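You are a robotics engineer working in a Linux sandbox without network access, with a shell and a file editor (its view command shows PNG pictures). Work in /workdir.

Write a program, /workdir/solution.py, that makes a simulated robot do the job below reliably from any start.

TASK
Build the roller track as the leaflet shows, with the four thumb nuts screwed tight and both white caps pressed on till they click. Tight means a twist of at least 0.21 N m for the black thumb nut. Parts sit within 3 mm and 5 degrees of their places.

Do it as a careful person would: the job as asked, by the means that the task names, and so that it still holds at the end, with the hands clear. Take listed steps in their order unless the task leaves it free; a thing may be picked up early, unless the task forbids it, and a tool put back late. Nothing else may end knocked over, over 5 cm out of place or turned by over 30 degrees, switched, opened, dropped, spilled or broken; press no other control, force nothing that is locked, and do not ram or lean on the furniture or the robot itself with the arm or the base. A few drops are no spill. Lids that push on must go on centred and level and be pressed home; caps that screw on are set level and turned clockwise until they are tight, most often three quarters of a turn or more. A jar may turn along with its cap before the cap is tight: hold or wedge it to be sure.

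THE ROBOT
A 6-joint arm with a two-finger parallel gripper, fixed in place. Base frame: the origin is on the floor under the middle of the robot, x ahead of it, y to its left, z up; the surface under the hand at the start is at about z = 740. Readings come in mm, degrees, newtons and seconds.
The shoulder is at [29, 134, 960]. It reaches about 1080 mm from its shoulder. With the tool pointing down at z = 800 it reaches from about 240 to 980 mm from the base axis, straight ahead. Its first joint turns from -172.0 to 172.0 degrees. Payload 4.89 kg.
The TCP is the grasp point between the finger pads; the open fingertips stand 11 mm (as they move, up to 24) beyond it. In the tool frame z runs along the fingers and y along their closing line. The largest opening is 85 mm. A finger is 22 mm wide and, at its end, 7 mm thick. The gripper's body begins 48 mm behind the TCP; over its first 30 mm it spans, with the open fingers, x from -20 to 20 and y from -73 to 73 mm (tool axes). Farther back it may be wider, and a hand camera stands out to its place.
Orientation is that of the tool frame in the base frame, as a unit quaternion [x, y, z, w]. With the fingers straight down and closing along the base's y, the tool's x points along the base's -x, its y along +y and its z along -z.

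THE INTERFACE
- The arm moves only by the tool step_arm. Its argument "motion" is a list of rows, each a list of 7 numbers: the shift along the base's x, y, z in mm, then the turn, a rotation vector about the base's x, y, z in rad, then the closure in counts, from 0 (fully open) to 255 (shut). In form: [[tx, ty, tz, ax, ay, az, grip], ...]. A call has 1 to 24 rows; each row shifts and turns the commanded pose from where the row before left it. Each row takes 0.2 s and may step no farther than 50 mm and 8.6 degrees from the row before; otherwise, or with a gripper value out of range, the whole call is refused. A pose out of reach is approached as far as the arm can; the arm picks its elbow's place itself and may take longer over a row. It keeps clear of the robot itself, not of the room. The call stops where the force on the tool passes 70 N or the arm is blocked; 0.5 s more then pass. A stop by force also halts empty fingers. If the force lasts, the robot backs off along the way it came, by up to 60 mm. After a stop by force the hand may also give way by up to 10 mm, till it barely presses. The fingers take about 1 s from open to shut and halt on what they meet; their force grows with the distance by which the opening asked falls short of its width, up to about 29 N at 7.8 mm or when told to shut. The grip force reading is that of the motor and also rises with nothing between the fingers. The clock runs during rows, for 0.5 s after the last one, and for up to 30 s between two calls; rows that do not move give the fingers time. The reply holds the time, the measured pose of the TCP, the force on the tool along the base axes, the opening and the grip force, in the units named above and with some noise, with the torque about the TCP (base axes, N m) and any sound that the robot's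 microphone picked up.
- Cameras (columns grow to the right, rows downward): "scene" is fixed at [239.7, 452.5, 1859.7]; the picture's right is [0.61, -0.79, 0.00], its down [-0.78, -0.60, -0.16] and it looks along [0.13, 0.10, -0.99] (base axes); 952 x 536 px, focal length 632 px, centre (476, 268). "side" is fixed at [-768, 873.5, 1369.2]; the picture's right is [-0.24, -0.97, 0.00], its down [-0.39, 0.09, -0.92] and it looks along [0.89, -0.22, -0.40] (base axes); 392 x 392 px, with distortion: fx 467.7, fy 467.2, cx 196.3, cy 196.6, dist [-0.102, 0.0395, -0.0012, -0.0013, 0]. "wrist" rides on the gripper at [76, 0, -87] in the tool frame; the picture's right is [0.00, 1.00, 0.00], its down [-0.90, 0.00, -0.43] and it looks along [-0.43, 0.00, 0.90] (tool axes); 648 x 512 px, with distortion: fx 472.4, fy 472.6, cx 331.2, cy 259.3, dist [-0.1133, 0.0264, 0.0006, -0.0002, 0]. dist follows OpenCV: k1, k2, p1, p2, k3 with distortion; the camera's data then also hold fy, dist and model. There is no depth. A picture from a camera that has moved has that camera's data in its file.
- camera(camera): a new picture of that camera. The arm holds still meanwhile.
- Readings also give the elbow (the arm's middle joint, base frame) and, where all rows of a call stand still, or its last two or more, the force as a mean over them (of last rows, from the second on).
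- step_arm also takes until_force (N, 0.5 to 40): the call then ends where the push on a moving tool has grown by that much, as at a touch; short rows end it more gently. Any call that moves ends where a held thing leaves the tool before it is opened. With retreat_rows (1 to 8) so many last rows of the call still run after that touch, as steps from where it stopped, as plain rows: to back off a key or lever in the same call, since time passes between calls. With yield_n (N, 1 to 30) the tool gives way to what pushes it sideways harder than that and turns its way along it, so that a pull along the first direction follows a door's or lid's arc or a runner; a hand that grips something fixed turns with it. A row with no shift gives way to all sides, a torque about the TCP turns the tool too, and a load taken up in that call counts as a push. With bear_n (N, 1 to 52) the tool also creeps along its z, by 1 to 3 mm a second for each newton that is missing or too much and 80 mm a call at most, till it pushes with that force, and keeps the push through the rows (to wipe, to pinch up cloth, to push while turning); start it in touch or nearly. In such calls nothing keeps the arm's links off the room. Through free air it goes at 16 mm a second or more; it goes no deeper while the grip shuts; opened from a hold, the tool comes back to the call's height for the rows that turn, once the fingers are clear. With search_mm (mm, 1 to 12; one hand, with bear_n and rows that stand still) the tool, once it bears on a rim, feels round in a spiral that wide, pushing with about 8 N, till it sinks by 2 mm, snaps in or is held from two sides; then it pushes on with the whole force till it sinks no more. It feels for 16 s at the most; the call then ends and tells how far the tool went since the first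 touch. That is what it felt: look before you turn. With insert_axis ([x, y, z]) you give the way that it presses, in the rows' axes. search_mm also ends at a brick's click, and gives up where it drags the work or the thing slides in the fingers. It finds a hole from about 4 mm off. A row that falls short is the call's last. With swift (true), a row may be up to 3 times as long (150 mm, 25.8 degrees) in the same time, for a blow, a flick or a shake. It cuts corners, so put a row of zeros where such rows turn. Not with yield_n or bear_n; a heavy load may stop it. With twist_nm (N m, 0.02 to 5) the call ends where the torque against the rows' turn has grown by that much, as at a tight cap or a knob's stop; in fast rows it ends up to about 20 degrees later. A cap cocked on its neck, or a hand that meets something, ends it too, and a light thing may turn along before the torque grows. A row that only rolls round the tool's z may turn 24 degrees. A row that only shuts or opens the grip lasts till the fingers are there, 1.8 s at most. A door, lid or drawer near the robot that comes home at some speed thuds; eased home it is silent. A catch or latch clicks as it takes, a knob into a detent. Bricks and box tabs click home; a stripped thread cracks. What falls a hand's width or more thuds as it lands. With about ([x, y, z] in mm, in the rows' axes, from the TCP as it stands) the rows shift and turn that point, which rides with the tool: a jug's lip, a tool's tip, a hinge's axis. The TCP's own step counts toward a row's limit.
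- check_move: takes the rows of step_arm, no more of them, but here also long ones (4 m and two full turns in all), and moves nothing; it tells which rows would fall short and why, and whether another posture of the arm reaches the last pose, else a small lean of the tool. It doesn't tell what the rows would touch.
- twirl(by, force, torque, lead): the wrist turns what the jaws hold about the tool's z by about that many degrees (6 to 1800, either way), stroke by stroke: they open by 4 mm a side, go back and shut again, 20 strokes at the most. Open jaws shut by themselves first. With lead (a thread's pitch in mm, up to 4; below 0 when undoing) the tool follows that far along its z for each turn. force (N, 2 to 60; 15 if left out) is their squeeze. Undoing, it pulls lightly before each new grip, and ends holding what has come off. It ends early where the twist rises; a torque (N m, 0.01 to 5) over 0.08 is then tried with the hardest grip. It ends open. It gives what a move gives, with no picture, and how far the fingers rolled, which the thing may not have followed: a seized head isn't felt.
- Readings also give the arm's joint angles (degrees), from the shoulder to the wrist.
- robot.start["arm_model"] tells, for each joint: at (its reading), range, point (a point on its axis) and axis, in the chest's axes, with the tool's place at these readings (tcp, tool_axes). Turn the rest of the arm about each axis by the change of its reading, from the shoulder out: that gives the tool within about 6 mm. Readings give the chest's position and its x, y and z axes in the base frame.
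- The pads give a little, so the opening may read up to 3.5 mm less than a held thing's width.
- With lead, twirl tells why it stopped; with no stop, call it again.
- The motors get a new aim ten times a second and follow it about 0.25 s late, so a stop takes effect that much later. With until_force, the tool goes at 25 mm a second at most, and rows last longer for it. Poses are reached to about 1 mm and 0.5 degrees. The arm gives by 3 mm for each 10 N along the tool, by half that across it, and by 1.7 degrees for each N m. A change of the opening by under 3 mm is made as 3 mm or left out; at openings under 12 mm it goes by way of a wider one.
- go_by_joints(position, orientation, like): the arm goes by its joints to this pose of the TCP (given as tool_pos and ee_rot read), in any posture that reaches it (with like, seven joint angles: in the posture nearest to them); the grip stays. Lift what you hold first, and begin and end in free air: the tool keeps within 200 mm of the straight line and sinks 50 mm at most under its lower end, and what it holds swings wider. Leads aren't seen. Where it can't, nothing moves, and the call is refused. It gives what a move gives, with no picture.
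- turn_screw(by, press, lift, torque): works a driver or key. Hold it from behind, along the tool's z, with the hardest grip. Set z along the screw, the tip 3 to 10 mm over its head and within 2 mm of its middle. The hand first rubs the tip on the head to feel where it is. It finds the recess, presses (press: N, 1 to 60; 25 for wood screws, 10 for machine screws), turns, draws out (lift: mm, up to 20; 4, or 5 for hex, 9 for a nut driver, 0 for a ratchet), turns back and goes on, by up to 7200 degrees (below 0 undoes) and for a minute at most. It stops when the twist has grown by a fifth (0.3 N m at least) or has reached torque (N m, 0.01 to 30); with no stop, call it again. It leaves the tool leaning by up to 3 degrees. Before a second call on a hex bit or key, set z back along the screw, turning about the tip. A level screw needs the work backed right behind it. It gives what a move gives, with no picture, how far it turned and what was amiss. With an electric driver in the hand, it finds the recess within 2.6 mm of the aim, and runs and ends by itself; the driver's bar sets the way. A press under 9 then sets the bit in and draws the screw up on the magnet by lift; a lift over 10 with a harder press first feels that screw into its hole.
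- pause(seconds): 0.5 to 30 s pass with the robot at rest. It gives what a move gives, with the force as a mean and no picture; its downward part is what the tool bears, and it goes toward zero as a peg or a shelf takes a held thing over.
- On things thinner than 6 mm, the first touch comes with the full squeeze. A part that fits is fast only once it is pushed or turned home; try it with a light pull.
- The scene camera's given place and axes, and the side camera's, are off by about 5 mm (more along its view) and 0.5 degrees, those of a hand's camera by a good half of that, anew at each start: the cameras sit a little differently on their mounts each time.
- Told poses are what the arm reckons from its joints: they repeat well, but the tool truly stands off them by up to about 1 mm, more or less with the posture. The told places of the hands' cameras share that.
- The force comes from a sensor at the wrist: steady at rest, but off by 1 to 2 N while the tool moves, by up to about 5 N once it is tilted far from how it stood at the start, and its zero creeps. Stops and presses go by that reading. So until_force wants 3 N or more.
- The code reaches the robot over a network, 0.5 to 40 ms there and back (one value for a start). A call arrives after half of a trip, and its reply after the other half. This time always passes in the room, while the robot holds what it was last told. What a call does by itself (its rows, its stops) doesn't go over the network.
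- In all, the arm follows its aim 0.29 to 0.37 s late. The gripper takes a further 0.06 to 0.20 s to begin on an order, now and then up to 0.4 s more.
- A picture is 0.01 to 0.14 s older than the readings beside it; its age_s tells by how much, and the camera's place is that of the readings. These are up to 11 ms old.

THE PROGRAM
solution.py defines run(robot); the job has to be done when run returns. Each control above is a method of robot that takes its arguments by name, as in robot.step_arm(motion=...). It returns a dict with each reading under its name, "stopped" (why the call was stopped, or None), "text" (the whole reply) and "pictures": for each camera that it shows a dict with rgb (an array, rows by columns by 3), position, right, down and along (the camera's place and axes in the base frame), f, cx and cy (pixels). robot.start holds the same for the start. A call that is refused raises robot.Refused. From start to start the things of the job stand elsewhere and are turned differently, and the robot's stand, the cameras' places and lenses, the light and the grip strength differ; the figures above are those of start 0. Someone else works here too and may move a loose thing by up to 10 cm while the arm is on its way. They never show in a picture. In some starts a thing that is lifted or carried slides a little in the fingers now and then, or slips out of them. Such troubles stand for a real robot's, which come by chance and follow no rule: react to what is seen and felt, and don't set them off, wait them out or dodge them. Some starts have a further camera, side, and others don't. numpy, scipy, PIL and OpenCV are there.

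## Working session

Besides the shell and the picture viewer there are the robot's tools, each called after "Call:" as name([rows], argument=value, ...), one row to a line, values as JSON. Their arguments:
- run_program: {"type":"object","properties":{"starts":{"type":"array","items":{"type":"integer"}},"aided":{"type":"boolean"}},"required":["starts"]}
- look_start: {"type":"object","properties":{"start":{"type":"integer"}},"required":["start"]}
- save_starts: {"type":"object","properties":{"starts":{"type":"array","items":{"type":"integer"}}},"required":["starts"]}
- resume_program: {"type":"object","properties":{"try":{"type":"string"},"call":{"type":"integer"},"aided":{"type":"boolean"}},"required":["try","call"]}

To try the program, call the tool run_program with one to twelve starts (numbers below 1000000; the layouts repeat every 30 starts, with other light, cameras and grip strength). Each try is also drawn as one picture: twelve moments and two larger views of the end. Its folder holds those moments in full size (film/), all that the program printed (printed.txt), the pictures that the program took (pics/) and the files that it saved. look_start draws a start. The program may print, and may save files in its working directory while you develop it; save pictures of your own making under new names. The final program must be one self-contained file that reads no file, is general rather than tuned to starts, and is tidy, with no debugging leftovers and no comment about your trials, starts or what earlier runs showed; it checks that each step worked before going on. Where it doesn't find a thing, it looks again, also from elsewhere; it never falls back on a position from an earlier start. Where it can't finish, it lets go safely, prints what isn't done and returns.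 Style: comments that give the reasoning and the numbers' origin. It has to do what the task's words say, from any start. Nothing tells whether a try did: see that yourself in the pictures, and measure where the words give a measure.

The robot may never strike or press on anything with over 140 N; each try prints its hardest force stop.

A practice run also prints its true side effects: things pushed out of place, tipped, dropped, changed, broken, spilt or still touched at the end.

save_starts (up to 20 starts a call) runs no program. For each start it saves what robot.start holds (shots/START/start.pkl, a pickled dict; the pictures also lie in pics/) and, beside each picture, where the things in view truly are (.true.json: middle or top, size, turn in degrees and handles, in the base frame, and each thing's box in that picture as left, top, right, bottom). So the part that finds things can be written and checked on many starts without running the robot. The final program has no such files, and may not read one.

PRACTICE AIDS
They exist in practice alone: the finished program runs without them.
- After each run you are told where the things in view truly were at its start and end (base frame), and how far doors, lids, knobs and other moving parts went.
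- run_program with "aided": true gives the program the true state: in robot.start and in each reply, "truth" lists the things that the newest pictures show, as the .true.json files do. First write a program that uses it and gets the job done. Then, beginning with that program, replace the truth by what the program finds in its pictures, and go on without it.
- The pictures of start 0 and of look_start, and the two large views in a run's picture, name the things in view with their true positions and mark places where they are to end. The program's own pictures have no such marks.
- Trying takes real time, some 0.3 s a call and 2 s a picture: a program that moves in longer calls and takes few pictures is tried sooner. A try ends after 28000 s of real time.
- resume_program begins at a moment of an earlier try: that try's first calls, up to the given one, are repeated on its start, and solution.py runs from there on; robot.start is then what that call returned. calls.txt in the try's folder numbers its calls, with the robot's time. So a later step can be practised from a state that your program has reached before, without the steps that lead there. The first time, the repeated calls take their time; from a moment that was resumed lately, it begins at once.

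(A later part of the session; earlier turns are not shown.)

Call:
run_program(starts=[9,3,7,6], aided=true)

```text
start 9: the program ran to its end; ended at 383 s after 209 calls; force stops 0; side effects: none; picture: runs/017_start9/film.png
truly, at the start (base frame, mm): notched rail middle [483.0, 723.0, 764.0], turned -135.0 degrees; guide bar middle [342.0, 874.0, 760.0], turned -135.0 degrees; notched rail middle [444.0, 762.0, 764.0], turned 45.0 degrees; guide bar middle [442.0, 852.0, 760.0], turned 39.0 degrees; track roller middle [757.0, 255.0, 766.0], turned 45.0 degrees; track roller middle [796.0, 294.0, 766.0], turned 45.0 degrees; track roller middle [835.0, 333.0, 766.0], turned 45.0 degrees; track roller middle [874.0, 372.0, 766.0], turned 45.0 degrees; track roller middle [913.0, 411.0, 766.0], turned 45.0 degrees; track roller middle [952.0, 450.0, 766.0], turned 45.0 degrees; end stop middle [653.0, 426.0, 775.0], turned 45.0 degrees; black thumb nut middle [482.0, 587.0, 760.0], turned 87.0 degrees; black thumb nut middle [494.0, 453.0, 755.0], turned 137.0 degrees; black thumb nut middle [518.0, 434.0, 753.0], turned 138.0 degrees; black thumb nut middle [565.0, 513.0, 760.0], turned -1.0 degrees; pin cap middle [586.0, 436.0, 760.0], turned 50.0 degrees
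truly, at the end (base frame, mm): notched rail middle [618.0, 547.0, 778.0], turned 135.0 degrees; guide bar middle [342.0, 874.0, 760.0], turned -135.0 degrees; notched rail middle [737.0, 667.0, 778.0], turned -45.0 degrees; guide bar middle [442.0, 852.0, 760.0], turned 39.0 degrees; track roller middle [757.0, 255.0, 766.0], turned 45.0 degrees; track roller middle [796.0, 294.0, 766.0], turned 45.0 degrees; track roller middle [661.0, 623.0, 782.0], turned 135.0 degrees; track roller middle [598.0, 687.0, 782.0], turned 135.0 degrees; track roller middle [630.0, 655.0, 782.0], turned 135.0 degrees; track roller middle [952.0, 450.0, 766.0], turned 45.0 degrees; end stop middle [653.0, 426.0, 775.0], turned 45.0 degrees; black thumb nut middle [482.0, 587.0, 760.0], turned 88.0 degrees; black thumb nut middle [494.0, 453.0, 755.0], turned 137.0 degrees; black thumb nut middle [518.0, 434.0, 753.0], turned 138.0 degrees; black thumb nut middle [565.0, 513.0, 760.0], turned -1.0 degrees; pin cap middle [586.0, 436.0, 760.0], turned 50.0 degrees
far rail: the rail is no longer where it was
roller 2: the roller is not in the fingers as it should be
roller 4: there is no way to take the roller as it lies
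roller 4: there is no way to take the roller as it lies
roller 4: there is no way to take the roller as it lies
roller 4: there is no way to take the roller as it lies
roller 4: there is no way to take the roller as it lies
FAILED Trouble('roller 4 failed')

start 3: the program ran to its end; ended at 268 s after 149 calls; force stops 0; side effects: none; picture: runs/017_start3/film.png
truly, at the start (base frame, mm): notched rail middle [377.0, 688.0, 764.0], turned -135.0 degrees; guide bar middle [235.0, 895.0, 749.0], turned -143.0 degrees; notched rail middle [338.0, 727.0, 764.0], turned 45.0 degrees; guide bar middle [244.0, 774.0, 760.0], turned 41.0 degrees; track roller middle [651.0, 220.0, 766.0], turned 45.0 degrees; track roller middle [690.0, 259.0, 766.0], turned 45.0 degrees; track roller middle [729.0, 298.0, 766.0], turned 45.0 degrees; track roller middle [768.0, 337.0, 766.0], turned 45.0 degrees; track roller middle [807.0, 375.0, 766.0], turned 45.0 degrees; track roller middle [846.0, 414.0, 766.0], turned 45.0 degrees; end stop middle [585.0, 325.0, 775.0], turned 119.0 degrees; black thumb nut middle [361.0, 467.0, 760.0], turned -169.0 degrees; black thumb nut middle [326.0, 549.0, 760.0], turned -24.0 degrees; black thumb nut middle [499.0, 307.0, 755.0], turned 135.0 degrees; black thumb nut middle [426.0, 452.0, 760.0], turned 32.0 degrees; pin cap middle [435.0, 397.0, 760.0], turned 93.0 degrees
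truly, at the end (base frame, mm): notched rail middle [631.0, 630.0, 778.0], turned -45.0 degrees; guide bar middle [235.0, 895.0, 749.0], turned -143.0 degrees; notched rail middle [364.0, 699.0, 761.0], turned -136.0 degrees; guide bar middle [237.0, 783.0, 760.0], turned 44.0 degrees; track roller middle [651.0, 220.0, 766.0], turned 45.0 degrees; track roller middle [690.0, 259.0, 766.0], turned 45.0 degrees; track roller middle [729.0, 298.0, 766.0], turned 45.0 degrees; track roller middle [768.0, 337.0, 766.0], turned 45.0 degrees; track roller middle [807.0, 375.0, 766.0], turned 45.0 degrees; track roller middle [846.0, 414.0, 766.0], turned 45.0 degrees; end stop middle [585.0, 325.0, 775.0], turned 119.0 degrees; black thumb nut middle [361.0, 467.0, 760.0], turned -169.0 degrees; black thumb nut middle [326.0, 549.0, 760.0], turned -24.0 degrees; black thumb nut middle [499.0, 307.0, 755.0], turned 135.0 degrees; black thumb nut middle [426.0, 452.0, 760.0], turned 32.0 degrees; pin cap middle [435.0, 397.0, 760.0], turned 93.0 degrees
near rail: the rail is no longer where it was
near rail: the rail is not in the fingers as it should be
near rail: a pose was out of reach
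near rail: a pose was out of reach
near rail: a pose was out of reach
FAILED Trouble('near rail failed')

start 7: the program ran to its end; ended at 389 s after 226 calls; force stops 0; side effects: none; picture: runs/017_start7/film.png
truly, at the start (base frame, mm): notched rail middle [377.0, 759.0, 764.0], turned -135.0 degrees; guide bar middle [303.0, 840.0, 760.0], turned 45.0 degrees; notched rail middle [338.0, 798.0, 764.0], turned 45.0 degrees; guide bar middle [315.0, 900.0, 760.0], turned 46.0 degrees; track roller middle [651.0, 291.0, 766.0], turned 45.0 degrees; track roller middle [690.0, 330.0, 766.0], turned 45.0 degrees; track roller middle [729.0, 368.0, 766.0], turned 45.0 degrees; track roller middle [768.0, 407.0, 766.0], turned 45.0 degrees; track roller middle [807.0, 446.0, 766.0], turned 45.0 degrees; track roller middle [846.0, 485.0, 766.0], turned 45.0 degrees; end stop middle [547.0, 462.0, 775.0], turned 45.0 degrees; black thumb nut middle [358.0, 610.0, 760.0], turned 97.0 degrees; black thumb nut middle [389.0, 540.0, 760.0], turned -115.0 degrees; black thumb nut middle [309.0, 574.0, 754.0], turned 116.0 degrees; black thumb nut middle [448.0, 570.0, 760.0], turned 148.0 degrees; pin cap middle [436.0, 511.0, 760.0], turned -38.0 degrees
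truly, at the end (base frame, mm): notched rail middle [632.0, 702.0, 778.0], turned -45.0 degrees; guide bar middle [303.0, 840.0, 760.0], turned 45.0 degrees; notched rail middle [511.0, 581.0, 778.0], turned 135.0 degrees; guide bar middle [315.0, 900.0, 760.0], turned 46.0 degrees; track roller middle [651.0, 562.0, 782.0], turned 135.0 degrees; track roller middle [620.0, 594.0, 782.0], turned 135.0 degrees; track roller middle [555.0, 658.0, 782.0], turned 135.0 degrees; track roller middle [492.0, 721.0, 782.0], turned 135.0 degrees; track roller middle [524.0, 690.0, 782.0], turned 135.0 degrees; track roller middle [587.0, 626.0, 782.0], turned 135.0 degrees; end stop middle [547.0, 462.0, 775.0], turned 45.0 degrees; black thumb nut middle [358.0, 610.0, 760.0], turned 97.0 degrees; black thumb nut middle [389.0, 540.0, 760.0], turned -115.0 degrees; black thumb nut middle [309.0, 574.0, 754.0], turned 115.0 degrees; black thumb nut middle [448.0, 570.0, 760.0], turned 148.0 degrees; pin cap middle [436.0, 511.0, 760.0], turned -38.0 degrees
far guide bar: there is no way to take the guide bar as it lies
far guide bar: there is no way to take the guide bar as it lies
far guide bar: there is no way to take the guide bar as it lies
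far guide bar: there is no way to take the guide bar as it lies
far guide bar: there is no way to take the guide bar as it lies
FAILED Trouble('far guide bar failed')

start 6: the program ran to its end; ended at 228 s after 116 calls; force stops 0; side effects: rt base tipped; rt base on the floor; rt rail0 on the floor; rt nut0 on the floor; rt nut1 on the floor; rt nut3 on the floor; picture: runs/017_start6/film.png
truly, at the start (base frame, mm): notched rail middle [412.0, 794.0, 764.0], turned -135.0 degrees; guide bar middle [332.0, 861.0, 760.0], turned -140.0 degrees; notched rail middle [373.0, 833.0, 764.0], turned 45.0 degrees; guide bar middle [278.0, 983.0, 748.0], turned 45.0 degrees; track roller middle [687.0, 326.0, 766.0], turned 45.0 degrees; track roller middle [726.0, 365.0, 766.0], turned 45.0 degrees; track roller middle [764.0, 404.0, 766.0], turned 45.0 degrees; track roller middle [803.0, 443.0, 766.0], turned 45.0 degrees; track roller middle [842.0, 482.0, 766.0], turned 45.0 degrees; track roller middle [881.0, 520.0, 766.0], turned 45.0 degrees; end stop middle [582.0, 497.0, 775.0], turned 45.0 degrees; black thumb nut middle [433.0, 585.0, 760.0], turned -114.0 degrees; black thumb nut middle [487.0, 483.0, 760.0], turned -151.0 degrees; black thumb nut middle [556.0, 451.0, 760.0], turned -37.0 degrees; black thumb nut middle [349.0, 653.0, 760.0], turned 166.0 degrees; pin cap middle [433.0, 663.0, 760.0], turned 158.0 degrees
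truly, at the end (base frame, mm): notched rail middle [-5.0, 347.0, 35.0], turned -116.0 degrees; guide bar middle [282.0, 922.0, 760.0], turned -156.0 degrees; notched rail middle [288.0, 905.0, 764.0], turned 24.0 degrees; guide bar middle [274.0, 989.0, 748.0], turned 42.0 degrees; track roller middle [687.0, 326.0, 766.0], turned 45.0 degrees; track roller middle [725.0, 365.0, 766.0], turned 45.0 degrees; track roller middle [764.0, 404.0, 766.0], turned 45.0 degrees; track roller middle [803.0, 443.0, 766.0], turned 45.0 degrees; track roller middle [842.0, 482.0, 766.0], turned 45.0 degrees; track roller middle [881.0, 520.0, 766.0], turned 45.0 degrees; end stop middle [572.0, 503.0, 760.0], turned 117.0 degrees; black thumb nut middle [167.0, 436.0, 8.0], turned -132.0 degrees; black thumb nut middle [173.0, 170.0, 8.0], turned 51.0 degrees; black thumb nut middle [555.0, 449.0, 760.0], turned -33.0 degrees; black thumb nut middle [257.0, 627.0, 8.0], turned -5.0 degrees; pin cap middle [393.0, 680.0, 8.0], turned -2.0 degrees
far rail: a pose was out of reach
far rail: the fingers met something on their way to the rail
far rail: the fingers met something on their way to the rail
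far rail: the fingers met something on their way to the rail
far rail: the fingers met something on their way to the rail
FAILED Trouble('far rail failed')
```

```bash
cd /workdir; for d in runs/017*; do echo "== $d"; cat $d/printed.txt; grep -c . $d/log.txt; grep "^   #" $d/log.txt | tail -1 | cut -c1-60; done
```

```text
== runs/017_start3
near rail: the rail is no longer where it was
near rail: the rail is not in the fingers as it should be
near rail: a pose was out of reach
near rail: a pose was out of reach
near rail: a pose was out of reach
FAILED Trouble('near rail failed')
235
   #149 t268/212 7  at [-277.3  -65.9  106.8] F [-3.8 -0.6  
== runs/017_start6
far rail: a pose was out of reach
far rail: the fingers met something on their way to the rail
far rail: the fingers met something on their way to the rail
far rail: the fingers met something on their way to the rail
far rail: the fingers met something on their way to the rail
FAILED Trouble('far rail failed')
163
   #116 t228/201 4  at [-387.3  -67.1   96.1] F [ 0.6 -0.5 -
== runs/017_start7
far guide bar: there is no way to take the guide bar as it lies
far guide bar: there is no way to take the guide bar as it lies
far guide bar: there is no way to take the guide bar as it lies
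far guide bar: there is no way to take the guide bar as it lies
far guide bar: there is no way to take the guide bar as it lies
FAILED Trouble('far guide bar failed')
353
   #226 t389/291 4  at [-309.8  -25.8  150. ] F [ 0.7 -0.   
== runs/017_start9
far rail: the rail is no longer where it was
roller 2: the roller is not in the fingers as it should be
roller 4: there is no way to take the roller as it lies
roller 4: there is no way to take the roller as it lies
roller 4: there is no way to take the roller as it lies
roller 4: there is no way to take the roller as it lies
roller 4: there is no way to take the roller as it lies
FAILED Trouble('roller 4 failed')
338
   #209 t383/307 4  at [317.9  40.6  94.1] F [-0.3  0.   0.3
```

```bash
cd /workdir && sed -n '/STEP 0/,+60p' runs/017_start6/log.txt | cut -c1-330
```

```text
##### STEP 0 far rail
   #28 t62/67 2  at [ -0.3 -49.6  85.5] F [ 0.1 -0.1 -0.7] T [0.04 0.03 0.  ] op 85.2/0 
   #29 t66/68 14  at [-152.3 -106.9  143.2] F [ 0.2  0.2 -0.2] T [-0.04  0.01  0.01] op 85.2/0 
   #31 t68/70 7  at [-206.7  -24.   156.9] F [ 1.1 -2.1  0.7] T [0.28 0.12 0.1 ] op 85.2/0 
  fit[inspect] rail 0.83 [-220.46  -55.34   -2.18] [ 0.16 -0.11 89.98] d=[-1.89  0.68 -0.18] [ 0.03 -0.17 -0.02]
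    TRUE-est (own axes) [-0.9  0.2  0.7] {'yaw': -135.0, 'tilt': 0, 'foot_top_z': [752.0, 776.0]}
> plan rail  15 3 
< plan [0.2s] tool [-220.45  -55.39   15.24] tilt 0 roll 12 pitch 0 grasp [ 0.    0.   17.43] margin 16
> take rail   16
   #33 t74/75 16  at [-220.   -55.5   61.2] F [ 0.6 -0.3  0.1] T [0.01 0.08 0.03] op 85.2/0 
   #35 t76/77 2  at [-220.4  -55.7   61.2] F [ 0.1 -0.4  0.1] T [0.01 0.04 0.02] op 33.6/0 
   #36 t78/78 7 {'until_force': 6} at [-221.4  -55.3   35.6] F [0.1 0.1 0.3] T [-0.04  0.02  0.  ] op 33.6/0 
   #37 t80/78 4 {'until_force': 6} at [-220.4  -55.    23.5] F [ 0.4 -0.8  0. ] T [0.09 0.05 0.01] op 33.6/0 
   #38 t81/79 3 {'until_force': 6} at [-220.3  -55.1   15.1] F [-0.5 -0.5  0.6] T [ 0.06 -0.06  0.01] op 33.6/0 
   #39 t82/80 2  at [-220.2  -55.    15.1] F [-0.  -0.4  0.7] T [-0.32  0.02 -0.01] op 18.0/36 
   #40 t84/81 5  at [-220.4  -55.2   59.7] F [ 0.  -0.1 -1.8] T [ 0.    0.   -0.01] op 18.0/36 
  fit[check_hold] rail 0.90 [-219.97  -54.79   42.66] [ 0.12 -0.04 89.93] d=[ 0.21  0.08 -0.05] [-0.03  0.06 -0.07]
    TRUE-est (own axes) [-1.3  0.8  0.8] {'yaw': -135.0, 'tilt': 0, 'foot_top_z': [796.0, 821.0]}
> bring  15
   #42 t88/84 19  at [-0.7 80.9 92.6] F [ 0.1 -0.4 -1.6] T [0.05 0.02 0.01] op 18.0/36 
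  fit[check_hold] rail 0.89 [ 0.01 84.4  75.86] [ -0.81 -16.53 178.85] d=[0.   0.04 0.2 ] [-0.03  0.57 -0.05]
    TRUE-est (own axes) [0.  0.6 0.9] {'yaw': -45.0, 'tilt': 10, 'foot_top_z': [828.0, 855.0]}
   #44 t90/86 2 {'until_force': 5} at [-0.5 79.4 86.2] F [-0.4 -0.2 -1.9] T [ 0.02 -0.05  0.  ] op 18.0/36 
   #45 t91/87 2 {'until_force': 5} at [-0.5 79.6 81.2] F [ 0.1 -0.4 -2.2] T [ 0.07  0.   -0.01] op 18.0/36 
   #46 t109/109 3 {'bear_n': 8, 'insert_axis': [0, 0, -1], 'search_mm': 4} at [-2.  81.  56.9] F [ 0.1 -0.9  5.2] T [-0.49 -0.1   1.03] op 19.6/36 out of reach, approached as far as the arm can: row 3 (row 3: the arm is stretched; short by 0.0 mm and 0.0 degrees) | the tool went since the first touch: [-0.4, 1.9, -7.0]
!!! far rail: a pose was out of reach
> recover
   #47 t110/111 2  at [-2.  81.  56.8] F [0.7 0.4 6.3] T [-0.59 -0.11  1.02] op 19.6/36 
   #48 t114/117 19  at [-218.5  -50.    49.8] F [ 5.1  5.5 13.5] T [-0.3  -0.16  0.95] op 22.0/36 heard: thud, thud, thud, thud
   #49 t116/118 6 {'until_force': 4} at [-217.2  -49.7   50.9] F [ 3.9 -4.5  5.7] T [ 0.03 -0.04  0.6 ] op 21.2/36 stopped in row 3: FORCE
> let_go rail
   #50 t117/119 2  at [-217.5  -50.5   51.1] F [ 1.4 -6.1  3.9] T [0.35 0.11 0.08] op 24.4/0 
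   #51 t119/120 4  at [-219.   -51.4   76.8] F [  1.3 -10.1  -0.8] T [0.52 0.11 0.02] op 24.4/0 
   #52 t120/121 4  at [-219.   -51.5   93.3] F [ 0.6 -8.9 -0.8] T [ 0.39 -0.02  0.07] op 24.4/0 
   #53 t123/122 2  at [-219.6  -53.    91.4] F [  0.8 -10.6  -1.3] T [ 0.55 -0.03  0.18] op 85.2/0 
   #54 t127/124 17  at [-152.1 -102.5  171.8] F [ -3.5 -12.4 -13.1] T [ 0.77  1.87 -2.77] op 85.6/0 
   #56 t129/126 7  at [-199.4  -25.4  197.4] F [  1.3 -10.2  -7.7] T [-0.22  0.16  0.18] op 85.2/0 
   #58 t132/130 7  at [-206.9 -105.6  144.3] F [-0.2 -0.6 -0.3] T [ 0.05 -0.05  0.  ] op 85.2/0 heard: thud, thud
   #60 t134/131 7  at [-256.   -33.2  155. ] F [ 1.5 -1.8  0.5] T [0.23 0.17 0.08] op 85.2/0 
   #62 t138/135 7  at [-334.8 -138.   144.2] F [ 0.   0.  -0.5] T [-0.04  0.07 -0.02] op 85.2/0 
   #64 t140/137 6  at [-332.5  -67.9  146.9] F [ 0.8 -1.2  0.1] T [0.18 0.11 0.03] op 85.2/0 
  fit[inspect] rail 0.98 [-386.56  -64.43   -1.71] [   0.06    0.54 -110.67] d=[-7.01 -0.77  0.29] [ -0.48  -0.55 179.33]
    TRUE-est (own axes) [1.1 0.1 0.2] {'yaw': 24.0, 'tilt': 0, 'foot_top_z': [752.0, 776.0]}
> plan rail  15 3 
< plan [0.2s] tool [-387.38  -66.9    15.48] tilt 10 roll 45 pitch 10 grasp [ 2.51  0.   17.21] margin 16
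> take rail   16
   #66 t146/143 16  at [-386.5  -66.9   60.3] F [ 0.6 -0.8 -0.2] T [0.1  0.1  0.04] op 85.2/0 
   #68 t148/145 2  at [-386.3  -66.7   60.4] F [ 0.4 -0.8 -0.4] T [0.13 0.1  0.04] op 33.6/0 
   #69 t150/146 7 {'until_force': 6} at [-387.5  -66.7   35.8] F [ 0.4 -0.9  0.6] T [0.09 0.05 0.  ] op 33.6/0 
   #70 t151/146 4 {'until_force': 6} at [-387.5  -66.8   26.7] F [ 0.4 -1.1  4.8] T [0.04 0.09 0.04] op 34.0/1 
   #71 t152/148 3 {'until_force': 6} at [-387.9  -66.5   26.7] F [ 0.8 -1.1  1.7] T [ 0.14 -0.01 -0.01] op 33.6/0 stopped in row 3: FORCE
   #72 t153/148 2  at [-387.2  -66.6   71.6] F [ 0.7 -1.1 -0.7] T [0.16 0.08 0.01] op 33.6/0 
! take: the fingers met something on their way to the rail
!!! far rail: the fingers met something on their way to the rail
> recover
   #73 t154/149 2  at [-387.2  -66.7   71.1] F [ 0.6 -0.8 -0.9] T [0.11 0.06 0.  ] op 33.6/0 
   #74 t156/149 4  at [-387.2  -67.1   96.4] F [ 0.8 -0.8 -1. ] T [0.13 0.13 0.02] op 33.6/0 
   #75 t158/150 2  at [-387.2  -67.1   96.3] F [ 0.7 -0.6 -1.2] T [0.14 0.1  0.02] op 85.2/0 
   #76 t162/152 17  at [-300.9  -50.   138.3] F [-0.4 -0.5 -0.7] T [ 0.06 -0.04  0.  ] op 85.2/0 
   #78 t164/154 7  at [-382.2 -143.3  154.6] F [ 0.8 -1.7  0.1] T [0.11 0.11 0.02] op 85.2/0 
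  fit[inspect] rail 0.97 [-386.32  -64.63   -1.63] [  -0.06    0.47 -110.59] d=[-6.42 -0.47  0.37] [ -0.29  -0.55 179.41]
```

View /workdir/runs/017_start6/film.png

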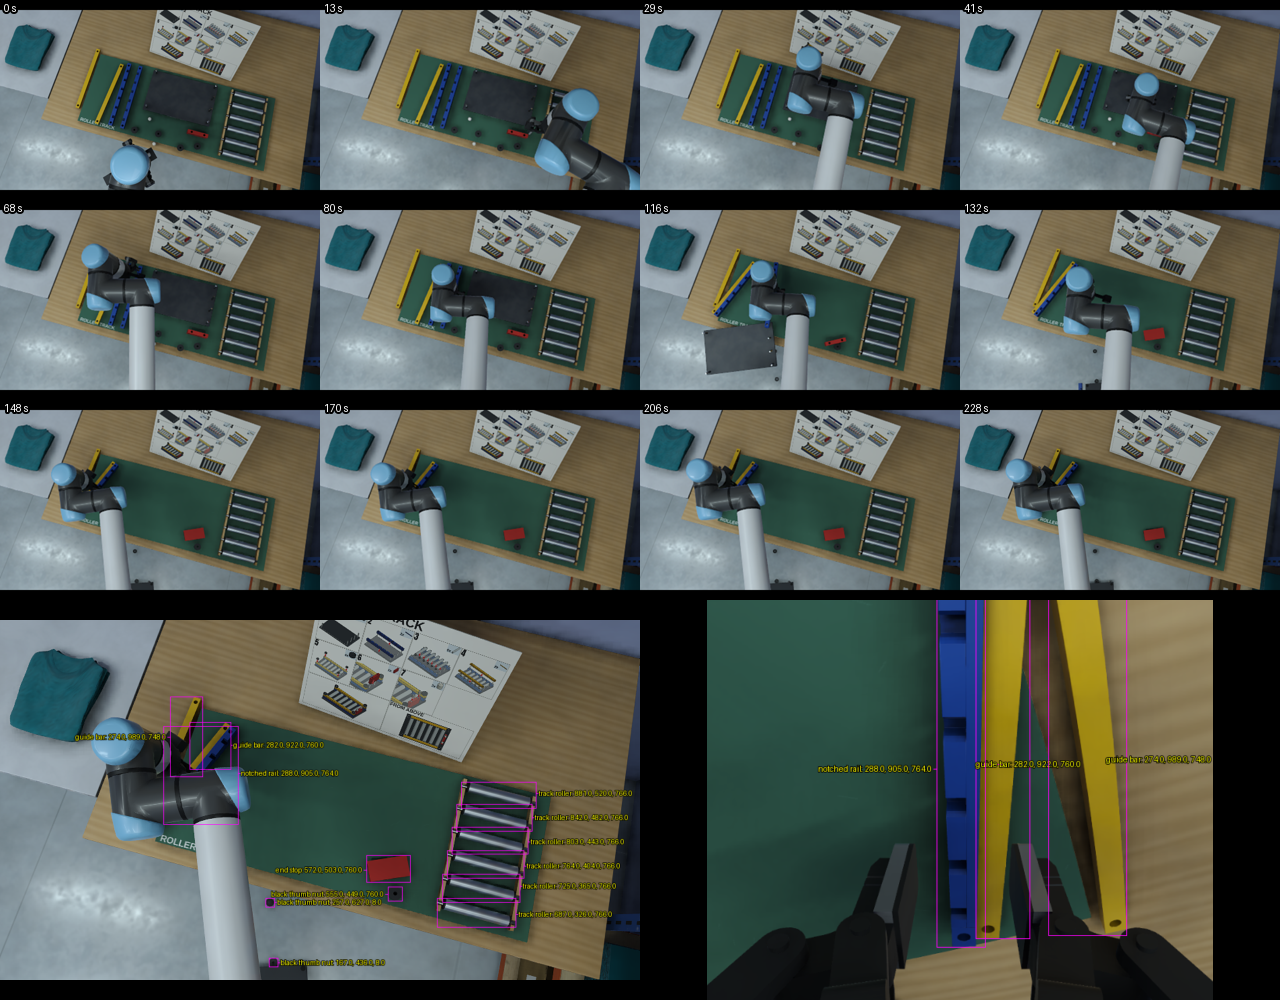

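```bash
cd /workdir && sed -n '/STEP 0/,/STEP 1 /p' runs/017_start9/log.txt | cut -c1-330; sed -n '/STEP 3/,/STEP 4 /p' runs/017_start9/log.txt | cut -c1-250
```

```text
##### STEP 0 far rail
   #28 t61/64 2  at [  0.3 -49.3  84.9] F [0.2 0.3 0. ] T [-0.04  0.06 -0.01] op 85.3/0 
   #29 t65/65 15  at [-152.7 -106.8  143.9] F [ 0.3  0.4 -0. ] T [-0.05  0.09 -0.01] op 85.3/0 
   #31 t67/66 7  at [-212.1  -13.3  158.4] F [ 0.7  0.3 -0.1] T [-0.04 -0.    0.01] op 85.3/0 
  fit[inspect] rail 0.81 [-220.31  -55.01   -1.8 ] [ 0.2   0.23 90.01] d=[0.32 0.4  0.2 ] [0.28 0.02 0.01]
    TRUE-est (own axes) [-0.8 -0.9 -0. ] {'yaw': -135.0, 'tilt': 0, 'foot_top_z': [752.0, 776.0]}
> plan rail  15 3 
< plan [0.3s] tool [-220.22  -55.     15.63] tilt 0 roll 5 pitch 0 grasp [ 0.    0.   17.43] margin 16
> take rail   16
   #33 t73/72 16  at [-219.9  -54.9   61.3] F [ 0.3 -0.3  0.1] T [0.03 0.04 0.  ] op 85.3/0 
! take: the rail is no longer where it was
!!! far rail: the rail is no longer where it was
> recover
   #35 t74/73 2  at [-219.9  -54.9   61.4] F [ 0.2 -0.2  0.2] T [-0.    0.07  0.  ] op 85.3/0 
   #36 t76/74 4  at [-220.4  -54.6   83.6] F [0.2 0.2 0. ] T [-0.05  0.04  0.  ] op 85.3/0 
   #37 t80/75 17  at [-152.7 -106.4  144.2] F [ 0.2  0.2 -0. ] T [-0.08 -0.    0.  ] op 85.3/0 
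   #39 t82/77 7  at [-212.6  -13.   157.1] F [ 0.7  0.3 -0. ] T [-0.09 -0.02 -0.01] op 85.3/0 
   #41 t85/79 7  at [-203.1 -102.1  144. ] F [-0.3 -0.  -0. ] T [-0.09  0.02  0.02] op 85.3/0 
   #43 t88/81 7  at [-262.4  -21.3  156.4] F [0.3 0.2 0.3] T [-0.01 -0.    0.02] op 85.3/0 
  fit[inspect] rail 0.93 [-275.27  -55.18   -1.74] [ -0.23   0.26 -90.01] d=[-2.18 -1.03  0.26] [ -0.03  -0.5  179.99]
    TRUE-est (own axes) [ 0.6  0.7 -0.1] {'yaw': 45.0, 'tilt': 0, 'foot_top_z': [752.0, 776.0]}
> plan rail  15 3 
< plan [0.1s] tool [-275.18  -55.19   15.69] tilt 0 roll 9 pitch 0 grasp [ 0.    0.   17.43] margin 16
> take rail   16
   #45 t94/86 16  at [-274.2  -54.8   60.5] F [0.6 0.5 0. ] T [-0.07  0.1   0.01] op 85.3/0 
   #47 t96/87 2  at [-274.4  -54.9   60.4] F [0.4 0.3 0.2] T [-0.03  0.06  0.02] op 34.3/0 
   #48 t98/88 7 {'until_force': 6} at [-274.7  -55.3   35.7] F [ 0.6 -0.1  0.4] T [0.02 0.09 0.01] op 34.3/0 
   #49 t99/88 3 {'until_force': 6} at [-275.4  -54.9   23.8] F [ 0.2 -0.2  0.5] T [0.01 0.04 0.01] op 34.3/0 
   #50 t101/89 3 {'until_force': 6} at [-275.4  -54.6   15.8] F [0.3 0.  0.7] T [-0.01  0.05  0.02] op 34.3/0 
   #51 t102/91 2  at [-275.5  -54.7   15.9] F [0.4 0.2 0.9] T [-0.13  0.06  0.01] op 17.9/20 
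   #52 t104/92 5  at [-275.4  -55.    60.4] F [ 0.5  0.1 -1.7] T [-0.02  0.08 -0.02] op 17.9/20 
  fit[check_hold] rail 0.91 [-276.08  -55.79   43.24] [ -0.09   0.18 -90.16] d=[ 0.33 -0.17  0.54] [ 0.06  0.13 -0.09]
    TRUE-est (own axes) [ 0.3 -0.1 -0.5] {'yaw': 45.0, 'tilt': 0, 'foot_top_z': [796.0, 821.0]}
> bring  15
   #54 t108/96 14  at [-0.2 80.7 93.2] F [-0.8 -0.1 -1.1] T [-0.01 -0.12 -0.02] op 17.9/20 
  fit[check_hold] rail 0.93 [-0.67 83.75 75.99] [  -0.45   14.49 -179.14] d=[-0.16 -0.17  0.19] [ 0.03 -0.36 -0.04]
    TRUE-est (own axes) [ 0.1 -0.   0.4] {'yaw': -45.0, 'tilt': 9, 'foot_top_z': [828.0, 855.0]}
   #56 t109/98 2 {'until_force': 5} at [ 0.7 80.5 86.3] F [-0.2 -0.5 -1.2] T [ 0.05 -0.02  0.01] op 17.9/20 
   #57 t110/99 2 {'until_force': 5} at [ 0.5 80.  80.6] F [-0.2  0.1 -0.9] T [-0.03 -0.03  0.  ] op 17.9/20 
   #58 t116/108 3 {'bear_n': 8, 'insert_axis': [0, 0, -1], 'search_mm': 4} at [ 0.3 81.2 64.5] F [-0.3  1.4  5.3] T [ 0.02 -0.05 -0.06] op 17.9/19 the tool went since the first touch: [0.4, 0.4, 0.0] | stopped in row 3: it sank and bears again, or is held from two sides; the commanded pose is now the measured one
> let_go rail 10
   #59 t117/110 2  at [ 0.2 81.5 63.5] F [-0.6 -0.5  0.6] T [ 0.06 -0.08  0.  ] op 27.6/0 
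   #60 t118/110 4  at [ 0.6 77.8 93.6] F [-0.3 -0.  -0.1] T [-0.01 -0.04 -0.02] op 27.6/0 
> settle rail 
   #61 t120/111 2  at [ 0.5 77.7 93.5] F [-0.2  0.  -0.3] T [-0.01 -0.01  0.  ] op 85.3/0 
   #62 t124/112 16  at [ 48.7  17.8 157.4] F [ 0.1 -0.1  0. ] T [0.06 0.04 0.  ] op 85.3/0 
   #64 t126/114 6  at [-50.5  24.6 161.1] F [-0.1 -0.1  0.2] T [0.01 0.04 0.  ] op 85.3/0 
  fit[settle] rail 0.97 [-0.72 84.35 12.88] [ -0.17  -1.55 179.84] d=[0.72 0.65 0.88] [-0.99  0.11 -0.15]
    TRUE-est (own axes) [-0.5  0.1 -0.7] {'yaw': -45.0, 'tilt': 0, 'foot_top_z': [766.0, 790.0]}
=== checkpoint 0 after call 65
##### STEP 1 near rail
##### STEP 3 roller 2
   #119 t245/216 2  at [-112.5   -0.1   63. ] F [ 0.5  0.1 -0.1] T [-0.    0.06 -0.01] op 85.3/0 
   #120 t248/217 14  at [276.7  -3.3  90.5] F [0.3 0.2 0.2] T [-0.07 -0.    0.  ] op 85.3/0 
   #122 t250/218 5  at [321.3  -2.3  90.5] F [ 0.6  0.4 -0.4] T [-0.08 -0.   -0.01] op 85.3/0 
  fit[inspect] roller 0.62 [305.    28.58  -0.59] [-0.    0.05  0.02] d=[1.68 2.05 0.91] [-0.    0.05  0.02]
    TRUE-est (own axes) [ 0.2 -0.8  0.8] {'yaw': 45.0, 'tilt': 9, 'foot_top_z': [752.0, 780.0]}
> plan roller  35 3 
< plan [0.3s] tool [305.02  25.43  17.28] tilt 10 roll 62 pitch 0 grasp [ 0.    0.   18.14] margin 16
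> take roller   16
   #124 t255/222 16  at [304.9  18.   61.6] F [-0.6 -0.1  0.5] T [ 0.01 -0.09  0.  ] op 85.3/0 
   #126 t257/223 2  at [304.9  17.9  61.6] F [-0.7 -0.1  0.5] T [ 0.  -0.1  0. ] op 40.8/0 
   #127 t259/224 7 {'until_force': 6} at [305.   21.8  37.2] F [-0.6 -0.1  0.5] T [ 0.02 -0.08  0.  ] op 40.8/0 
   #128 t260/225 4 {'until_force': 6} at [304.4  24.7  24.8] F [-0.7 -0.4  0.7] T [ 0.04 -0.09  0.  ] op 40.8/0 
   #129 t262/225 2 {'until_force': 6} at [305.2  26.2  17.1] F [-0.8 -0.8  0.6] T [ 0.09 -0.12 -0.02] op 40.8/0 
   #130 t263/227 2  at [305.4  24.9  16.5] F [-0.9 -3.3  0.2] T [ 0.01 -0.05  0.03] op 24.7/20 
   #131 t265/228 5  at [305.5  25.9  62.1] F [-0.5 -0.4 -0.2] T [ 0.05 -0.08  0.  ] op 0.0/13 stopped in row 5: the held thing left the tool; the commanded pose is now the measured one
! take: the roller is not in the fingers as it should be
!!! roller 2: the roller is not in the fingers as it should be
> recover
   #133 t266/230 2  at [305.4  25.9  62. ] F [-0.4 -0.3 -0.2] T [ 0.04 -0.06 -0.01] op 0.0/13 
> let_go roller
   #134 t268/231 2  at [305.4  25.9  62.1] F [-0.4 -0.3 -0.2] T [ 0.06 -0.06 -0.01] op 32.0/0 
   #135 t269/231 4  at [305.9  21.   91.8] F [-0.7 -0.3 -0.1] T [ 0.04 -0.11 -0.02] op 32.0/0 
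   #136 t270/232 4  at [305.6  21.   99.2] F [-0.7  0.  -0. ] T [-0.04 -0.09 -0.02] op 32.0/0 
   #137 t272/232 2  at [305.6  21.   99.2] F [-0.7  0.1 -0. ] T [-0.01 -0.08 -0.01] op 85.3/0 
   #138 t276/234 16  at [275.6  -1.9 134.4] F [0.1 0.1 0.1] T [-0.04  0.01  0.  ] op 85.3/0 
   #140 t278/235 5  at [318.6  -7.7 132.4] F [ 0.3  0.4 -0.4] T [-0.08 -0.08 -0.01] op 85.3/0 
  fit[inspect] roller 0.64 [305.09  28.22  -0.67] [0.   0.52 0.28] d=[0.15 1.25 0.83] [0.   0.52 0.28]
    TRUE-est (own axes) [ 0.1 -0.5  0.8] {'yaw': 45.0, 'tilt': 9, 'foot_top_z': [752.0, 780.0]}
> plan roller  35 3 
< plan [0.3s] tool [305.26  25.07  17.19] tilt 10 roll 61 pitch 0 grasp [ 0.    0.   18.14] margin 16
> take roller   16
   #142 t283/239 16  at [304.4  17.4  60.8] F [-0.3  0.1  0.7] T [-0.04 -0.04  0.01] op 85.3/0 
   #144 t285/240 2  at [304.8  17.   60.8] F [-0.3 -0.1  0.3] T [ 0.02 -0.01  0.01] op 41.1/0 
   #145 t287/240 7 {'until_force': 6} at [305.4  21.5  37.2] F [-0.3 -0.   1.3] T [-0.03 -0.04  0.  ] op 41.1/0 
   #146 t288/241 4 {'until_force': 6} at [305.6  23.   24.9] F [-0.3 -0.   0.6] T [ 0.   -0.04  0.01] op 41.1/0 
   #147 t289/242 2 {'until_force': 6} at [305.8  25.5  17.2] F [-0.6 -0.4  0.7] T [ 0.04 -0.07  0.  ] op 41.1/0 
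   #148 t291/243 2  at [305.9  25.1  17.1] F [-0.6 -1.5  0.7] T [-0.06 -0.04 -0.01] op 24.7/20 
   #149 t293/244 5  at [305.5  25.2  61.3] F [-0.6  0.1 -1.8] T [-0.01 -0.08 -0.01] op 24.7/20 
  fit[check_hold] roller 0.80 [305.78  30.31  38.81] [9.86 0.15 0.09] d=[ 1.24  1.21 -4.78] [-0.   -0.36 -0.35]
    TRUE-est (own axes) [ 0.6 -0.4  0.9] {'yaw': 45.0, 'tilt': 8, 'foot_top_z': [796.0, 825.0]}
> bring  35
   #151 t298/248 23  at [-66.5   1.5  68.6] F [-0.3 -0.1 -1.4] T [ 0.02 -0.04  0.02] op 24.7/20 
  fit[check_hold] roller 0.66 [-68.12   2.14  46.08] [ 0.64 -0.07 89.57] d=[ 1.3   1.18 -4.51] [ 0.   -0.51 -0.34]
    TRUE-est (own axes) [-0.  -0.2  0.6] {'yaw': 134.0, 'tilt': 18, 'foot_top_z': [801.0, 834.0]}
   #153 t299/249 2 {'until_force': 4} at [-66.9   0.4  61.7] F [-0.1  0.6 -1.2] T [-0.09 -0.02  0.01] op 24.7/20 
   #154 t300/250 2 {'until_force': 4} at [-66.7   0.4  53.9] F [ 0.6  0.1 -0.9] T [-0.01  0.1   0.02] op 24.7/20 
   #155 t303/252 6 {'until_force': 4} at [-67.8   0.3  33.2] F [ 0.5 -0.4  1.3] T [-0.04  0.04  0.04] op 24.7/20 stopped in row 6: FORCE
> let_go roller
   #156 t304/253 2  at [-67.8   0.3  33.2] F [ 0.4 -0.   0.4] T [-0.    0.03  0.01] op 32.0/0 
   #157 t305/253 4  at [-67.6   0.1  62.7] F [ 0.6  0.2 -0.6] T [-0.02  0.09  0.  ] op 32.0/0 
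=== checkpoint 3 after call 157
##### STEP 4 roller 3
```

```bash
cd /workdir && sed -n '/STEP 1 /,+105p' runs/017_start3/log.txt | cut -c1-300
```

```text
##### STEP 1 near rail
   #49 t104/103 2  at [ 0.9 84.  59.2] F [-0.   0.1 -0. ] T [-0.03 -0.01  0.  ] op 85.2/0 
   #50 t106/104 11  at [-207.  -107.5  145. ] F [-0.3 -0.4  0.2] T [0.02 0.04 0.01] op 85.2/0 
   #52 t108/105 7  at [-269.9   -2.2  158.8] F [-1.1 -0.6  1.2] T [ 0.1  -0.1   0.04] op 85.2/0 
  fit[inspect] rail 0.91 [-274.87  -55.08   -1.76] [ -0.58   0.31 -89.95] d=[0.5  0.13 0.24] [  -0.27    0.89 -179.95]
    TRUE-est (own axes) [-0.1 -0.9  0.7] {'yaw': 45.0, 'tilt': 0, 'foot_top_z': [752.0, 776.0]}
> plan rail  15 3 
< plan [0.0s] tool [-274.69  -55.03   15.67] tilt 1 roll 14 pitch 0 grasp [ 0.    0.   17.43] margin 16
> take rail   16
   #54 t115/111 16  at [-274.   -54.2   61.5] F [ 0.1 -0.2  0. ] T [0.02 0.01 0.01] op 85.2/0 
! take: the rail is no longer where it was
!!! near rail: the rail is no longer where it was
> recover
   #56 t116/112 2  at [-274.   -54.4   61.6] F [-0.  -0.2  0. ] T [ 0.01 -0.02  0.02] op 85.2/0 
   #57 t117/113 4  at [-273.8  -54.4   83.1] F [-0.2 -0.2 -0.1] T [ 0.   -0.06  0.  ] op 85.2/0 
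   #58 t121/114 17  at [-207.7   -3.9  144. ] F [-0.1 -0.2 -0.1] T [ 0.03 -0.03  0.  ] op 85.2/0 
   #60 t123/116 7  at [-269.5 -108.2  159. ] F [-1.2 -0.4  0.7] T [ 0.04 -0.16 -0.01] op 85.2/0 
   #62 t127/119 7  at [-271.8 -107.1  143. ] F [-0.3  0.1  0.1] T [0.01 0.01 0.02] op 85.2/0 
   #64 t129/121 7  at [-341.3   -8.   158. ] F [-1.3 -0.6  1.3] T [ 0.11 -0.2   0.04] op 85.2/0 
  fit[inspect] rail 0.86 [-336.62  -85.49   -1.7 ] [ -0.49   0.39 -88.6 ] d=[-4.49 -2.09  0.3 ] [  0.08  -0.89 179.39]
    TRUE-est (own axes) [-0.  -0.6  0.7] {'yaw': 46.0, 'tilt': 0, 'foot_top_z': [752.0, 776.0]}
> plan rail  15 3 
< plan [0.0s] tool [-336.45  -85.47   15.73] tilt 1 roll 18 pitch 0 grasp [ 0.    0.   17.43] margin 7
> take rail   7
   #66 t135/126 16  at [-335.9  -85.    60.4] F [ 0.1 -0.2  0.4] T [0.01 0.01 0.03] op 85.2/0 
   #68 t137/127 2  at [-335.9  -85.    60.5] F [ 0.1 -0.2  0.4] T [0.01 0.01 0.03] op 24.8/0 
   #69 t139/128 7 {'until_force': 6} at [-336.9  -85.5   35.8] F [-0.3 -0.  -0.1] T [ 0.01 -0.06  0.  ] op 24.8/0 
   #70 t140/128 4 {'until_force': 6} at [-336.7  -85.5   23.5] F [ 0.1 -0.1  0.1] T [0.02 0.01 0.01] op 24.8/0 
   #71 t141/129 2 {'until_force': 6} at [-336.7  -85.5   16.1] F [-0.4 -0.1  0.1] T [ 0.02 -0.06  0.01] op 24.8/0 
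   #72 t142/130 2  at [-336.7  -85.5   16.2] F [-0.1 -0.   0.6] T [ 0.16 -0.03 -0.04] op 18.0/44 
   #73 t144/131 5  at [-336.8  -85.6   60.2] F [ 0.1 -0.1 -1.8] T [ 0.01  0.01 -0.01] op 18.0/44 
  fit[check_hold] rail 0.89 [-336.92  -85.62   42.69] [ -0.35   0.4  -88.47] d=[ 0.12 -0.03  0.3 ] [ 0.01  0.18 -0.04]
    TRUE-est (own axes) [-0.  -0.3  0.6] {'yaw': 46.0, 'tilt': 0, 'foot_top_z': [796.0, 820.0]}
> bring  15
   #75 t149/137 20  at [  0.7 -83.8  97. ] F [-0.1  0.2  0.1] T [-0.04 -0.01  0.  ] op 0.0/36 stopped in row 20: the held thing left the tool; the commanded pose is now the measured one
! bring: the rail is not in the fingers as it should be
!!! near rail: the rail is not in the fingers as it should be
> recover
   #77 t150/138 2  at [  0.7 -83.9  96.7] F [ 0.  -0.   0.1] T [-0.01  0.01  0.  ] op 0.0/36 
> let_go rail
   #78 t151/138 2  at [  0.7 -83.9  96.7] F [0.  0.  0.1] T [-0.01  0.01  0.  ] op 24.8/0 
   #79 t153/139 4  at [  0.7 -84.3 126.8] F [-0.1 -0.1 -0.2] T [ 0.01 -0.02  0.  ] op 24.8/0 
   #80 t154/140 4  at [  0.7 -84.3 126.7] F [-0.1 -0.1 -0.3] T [ 0.   -0.03  0.  ] op 24.8/0 
   #81 t156/140 2  at [  0.7 -84.3 126.7] F [-0.1 -0.1 -0.2] T [ 0.02 -0.01  0.  ] op 85.2/0 
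   #82 t160/141 16  at [ -47.7 -151.6  224. ] F [-0.  -0.2 -0.2] T [-0.01 -0.02  0.  ] op 85.2/0 
   #84 t162/143 7  at [ 53.3 -89.7 239.7] F [-0.4 -0.7  0.4] T [ 0.01 -0.08  0.07] op 85.2/0 
  fit[inspect] rail 0.95 [ -7.72 -84.26   8.86] [91.1  -9.95 -9.75] d=[ 8.1   2.08 10.86] [  0.52 128.65 125.35]
    TRUE-est (own axes) [-0.7  1.1  0.3] {'yaw': 122.0, 'tilt': 90, 'foot_top_z': [766.0, 784.0]}
> restage rail
> topple rail
> plan rail  30 -inf
< plan [0.5s] tool [ -7.85 -84.93  35.04] tilt 1 roll 95 pitch 0 grasp [ 0.    0.   26.19] margin 16
> take rail   16
   #86 t169/149 18  at [ -8.2 -84.8  80.3] F [-0.2 -0.4  0.4] T [ 0.05 -0.06  0.01] op 85.2/0 
   #88 t171/150 2  at [ -8.2 -84.8  80.4] F [-0.1 -0.4  0.4] T [ 0.06 -0.03  0.02] op 40.0/0 
   #89 t173/151 7 {'until_force': 6} at [ -7.2 -84.9  54.9] F [-0.1 -0.4  0.4] T [ 0.06 -0.06  0.01] op 40.0/0 
   #90 t174/151 3 {'until_force': 6} at [ -8.5 -85.9  42.8] F [ 0.  -0.3  0.3] T [ 0.04 -0.01  0.03] op 40.0/0 
   #91 t175/152 2 {'until_force': 6} at [ -8.5 -84.6  35.2] F [ 0.  -0.1  0.3] T [ 0.02 -0.01  0.03] op 40.0/0 
   #92 t177/153 2  at [ -8.3 -84.6  35.4] F [ 0.  -0.2  0.4] T [0.1  0.06 0.01] op 24.0/43 
   #93 t178/154 5  at [ -8.4 -85.3  79.7] F [-0.2 -0.1 -1.8] T [ 0.01 -0.02  0.  ] op 24.0/45 
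  fit[check_hold] rail 0.99 [ -7.62 -84.89  53.2 ] [ -0.04  -2.44 167.59] d=[0.   0.09 0.48] [-0.   -0.05 -0.03]
    TRUE-est (own axes) [ 0.9 -0.2  1.2] {'yaw': 123.0, 'tilt': 90, 'foot_top_z': [810.0, 828.0]}
> put_down 
> bring  30
   #95 t184/158 24  at [-268.7  -55.3  103.8] F [-4.  -1.2 -0.8] T [ 0.15 -0.18  0.17] op 24.0/44 
   #96 t185/159 2  at [-269.9  -54.5   54.7] F [-4.1 -0.9 -1.2] T [ 0.14 -0.23  0.14] op 24.0/43 
  fit[check_hold] rail 0.98 [-245.55  -54.43   43.93] [ 51.5  -51.49 -79.35] d=[-0.02  0.02 -0.  ] [-0.    0.09 -0.09]
    TRUE-est (own axes) [-0.2  0.5  1.5] {'yaw': -135.0, 'tilt': 158, 'foot_top_z': [795.0, 825.0]}
   #98 t187/160 5 {'until_force': 4} at [-269.2  -55.9   37.7] F [-4.  -0.5 -1.1] T [ 0.09 -0.2   0.09] op 24.0/43 
   #99 t188/161 4 {'until_force': 4} at [-269.   -56.    25.7] F [-4.1 -0.6 -0.7] T [ 0.13 -0.16  0.1 ] op 24.0/44 
> let_go rail
   #100 t189/161 2  at [-269.   -56.    25.7] F [-4.3 -0.7  0.2] T [ 0.12 -0.23  0.09] op 31.2/0 
   #101 t191/163 4  at [-287.8  -56.8   34.6] F [-3.  -0.4  0.4] T [ 0.17 -0.23  0.06] op 31.2/0 out of reach, approached as far as the arm can: row 3 (row 3: joint 3 at its end (1 is at the shoulder); short by 10.0 mm and 0.0 degrees)
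! let_go: a pose was out of reach
! put_down: a pose was out of reach
! topple: a pose was out of reach
! restage: a pose was out of reach
!!! near rail: a pose was out of reach
> recover
   #102 t192/164 2  at [-287.5  -56.9   34.5] F [-3.2 -0.4  0.4] T [ 0.15 -0.23  0.04] op 31.2/0 
   #103 t193/165 6  at [-283.2  -66.9  106.7] F [-4.1 -0.8  0.2] T [ 0.13 -0.3   0.08] op 31.2/0 
   #104 t195/165 2  at [-283.2  -66.9  106.6] F [-4.3 -0.7  0.1] T [ 0.11 -0.31  0.07] op 84.8/0 
   #105 t201/168 24  at [-177.3   -4.3  160.1] F [-0.3 -0.3  0. ] T [ 0.02 -0.04  0.  ] op 84.8/0 
   #106 t201/168 1  at [-177.4   -4.4  160. ] F [-0.2 -0.3  0.1] T [ 0.03 -0.03  0.  ] op 84.8/0 
   #108 t203/170 7  at [-239.3 -108.4  175.1] F [-1.1 -0.8  0.3] T [ 0.09 -0.18  0.02] op 84.8/0 
  fit[inspect] rail 0.86 [-238.43  -55.83   -4.71] [69.95 70.13 68.94] d=[-2.32 -0.35 -2.71] [91.    0.12  0.15]
    TRUE-est (own axes) [ 0.2  0.7 -1.3] {'yaw': -135.0, 'tilt': 90, 'foot_top_z': [752.0, 770.0]}
> restage rail
> topple rail
> plan rail  30 -inf
< plan [0.1s] tool [-237.98  -55.83   21.48] tilt 1 roll 11 pitch 0 grasp [ 0.    0.   26.19] margin 16
> take rail   16
   #110 t209/175 16  at [-236.7  -55.7   66.1] F [-0.1 -0.1  0. ] T [ 0.01 -0.01  0.  ] op 84.8/0 
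   #112 t211/176 2  at [-236.7  -56.4   66.3] F [ 0.3 -0.1  0.1] T [0.01 0.04 0.  ] op 39.6/0 
   #113 t213/177 7 {'until_force': 6} at [-237.8  -56.7   41.3] F [ 0.1 -0.3  0.1] T [0.03 0.   0.01] op 39.6/0 
   #114 t214/177 3 {'until_force': 6} at [-237.8  -56.1   29.5] F [ 0.  -0.1  0.3] T [ 0.02 -0.02  0.  ] op 39.6/0 
   #115 t215/178 2 {'until_force': 6} at [-238.1  -55.9   22. ] F [0.  0.  0.2] T [ 0.01 -0.02  0.  ] op 39.6/0 
   #116 t217/179 2  at [-238.2  -55.4   22.3] F [ 0.1 -0.4  1.5] T [-0.06 -0.06  0.01] op 24.0/44 
   #117 t219/180 5  at [-238.3  -55.2   66. ] F [ 0.2 -0.1 -1.6] T [ 0.02  0.02 -0.02] op 24.0/44 
  fit[check_hold] rail 0.99 [-238.38  -55.77   38.96] [ -0.96   0.56 -89.79] d=[-0.    0.12  0.1 ] [-0.01  0.01 -0.03]
    TRUE-est (own axes) [-0.8 -0.5  1.1] {'yaw': -135.0, 'tilt': 90, 'foot_top_z': [795.0, 815.0]}
> put_down 
> bring  30
   #119 t222/183 15  at [-269.8  -55.1   55.5] F [-3.8 -1.1 -0.9] T [ 0.15 -0.18  0.15] op 24.0/44 
  fit[check_hold] rail 0.98 [-244.61  -55.14   44.5 ] [ 51.18 -51.32 -79.01] d=[-0.02  0.07 -0.33] [-0.   -0.2  -0.03]
    TRUE-est (own axes) [-0.2 -0.1  1.2] {'yaw': -135.0, 'tilt': 157, 'foot_top_z': [796.0, 825.0]}
```

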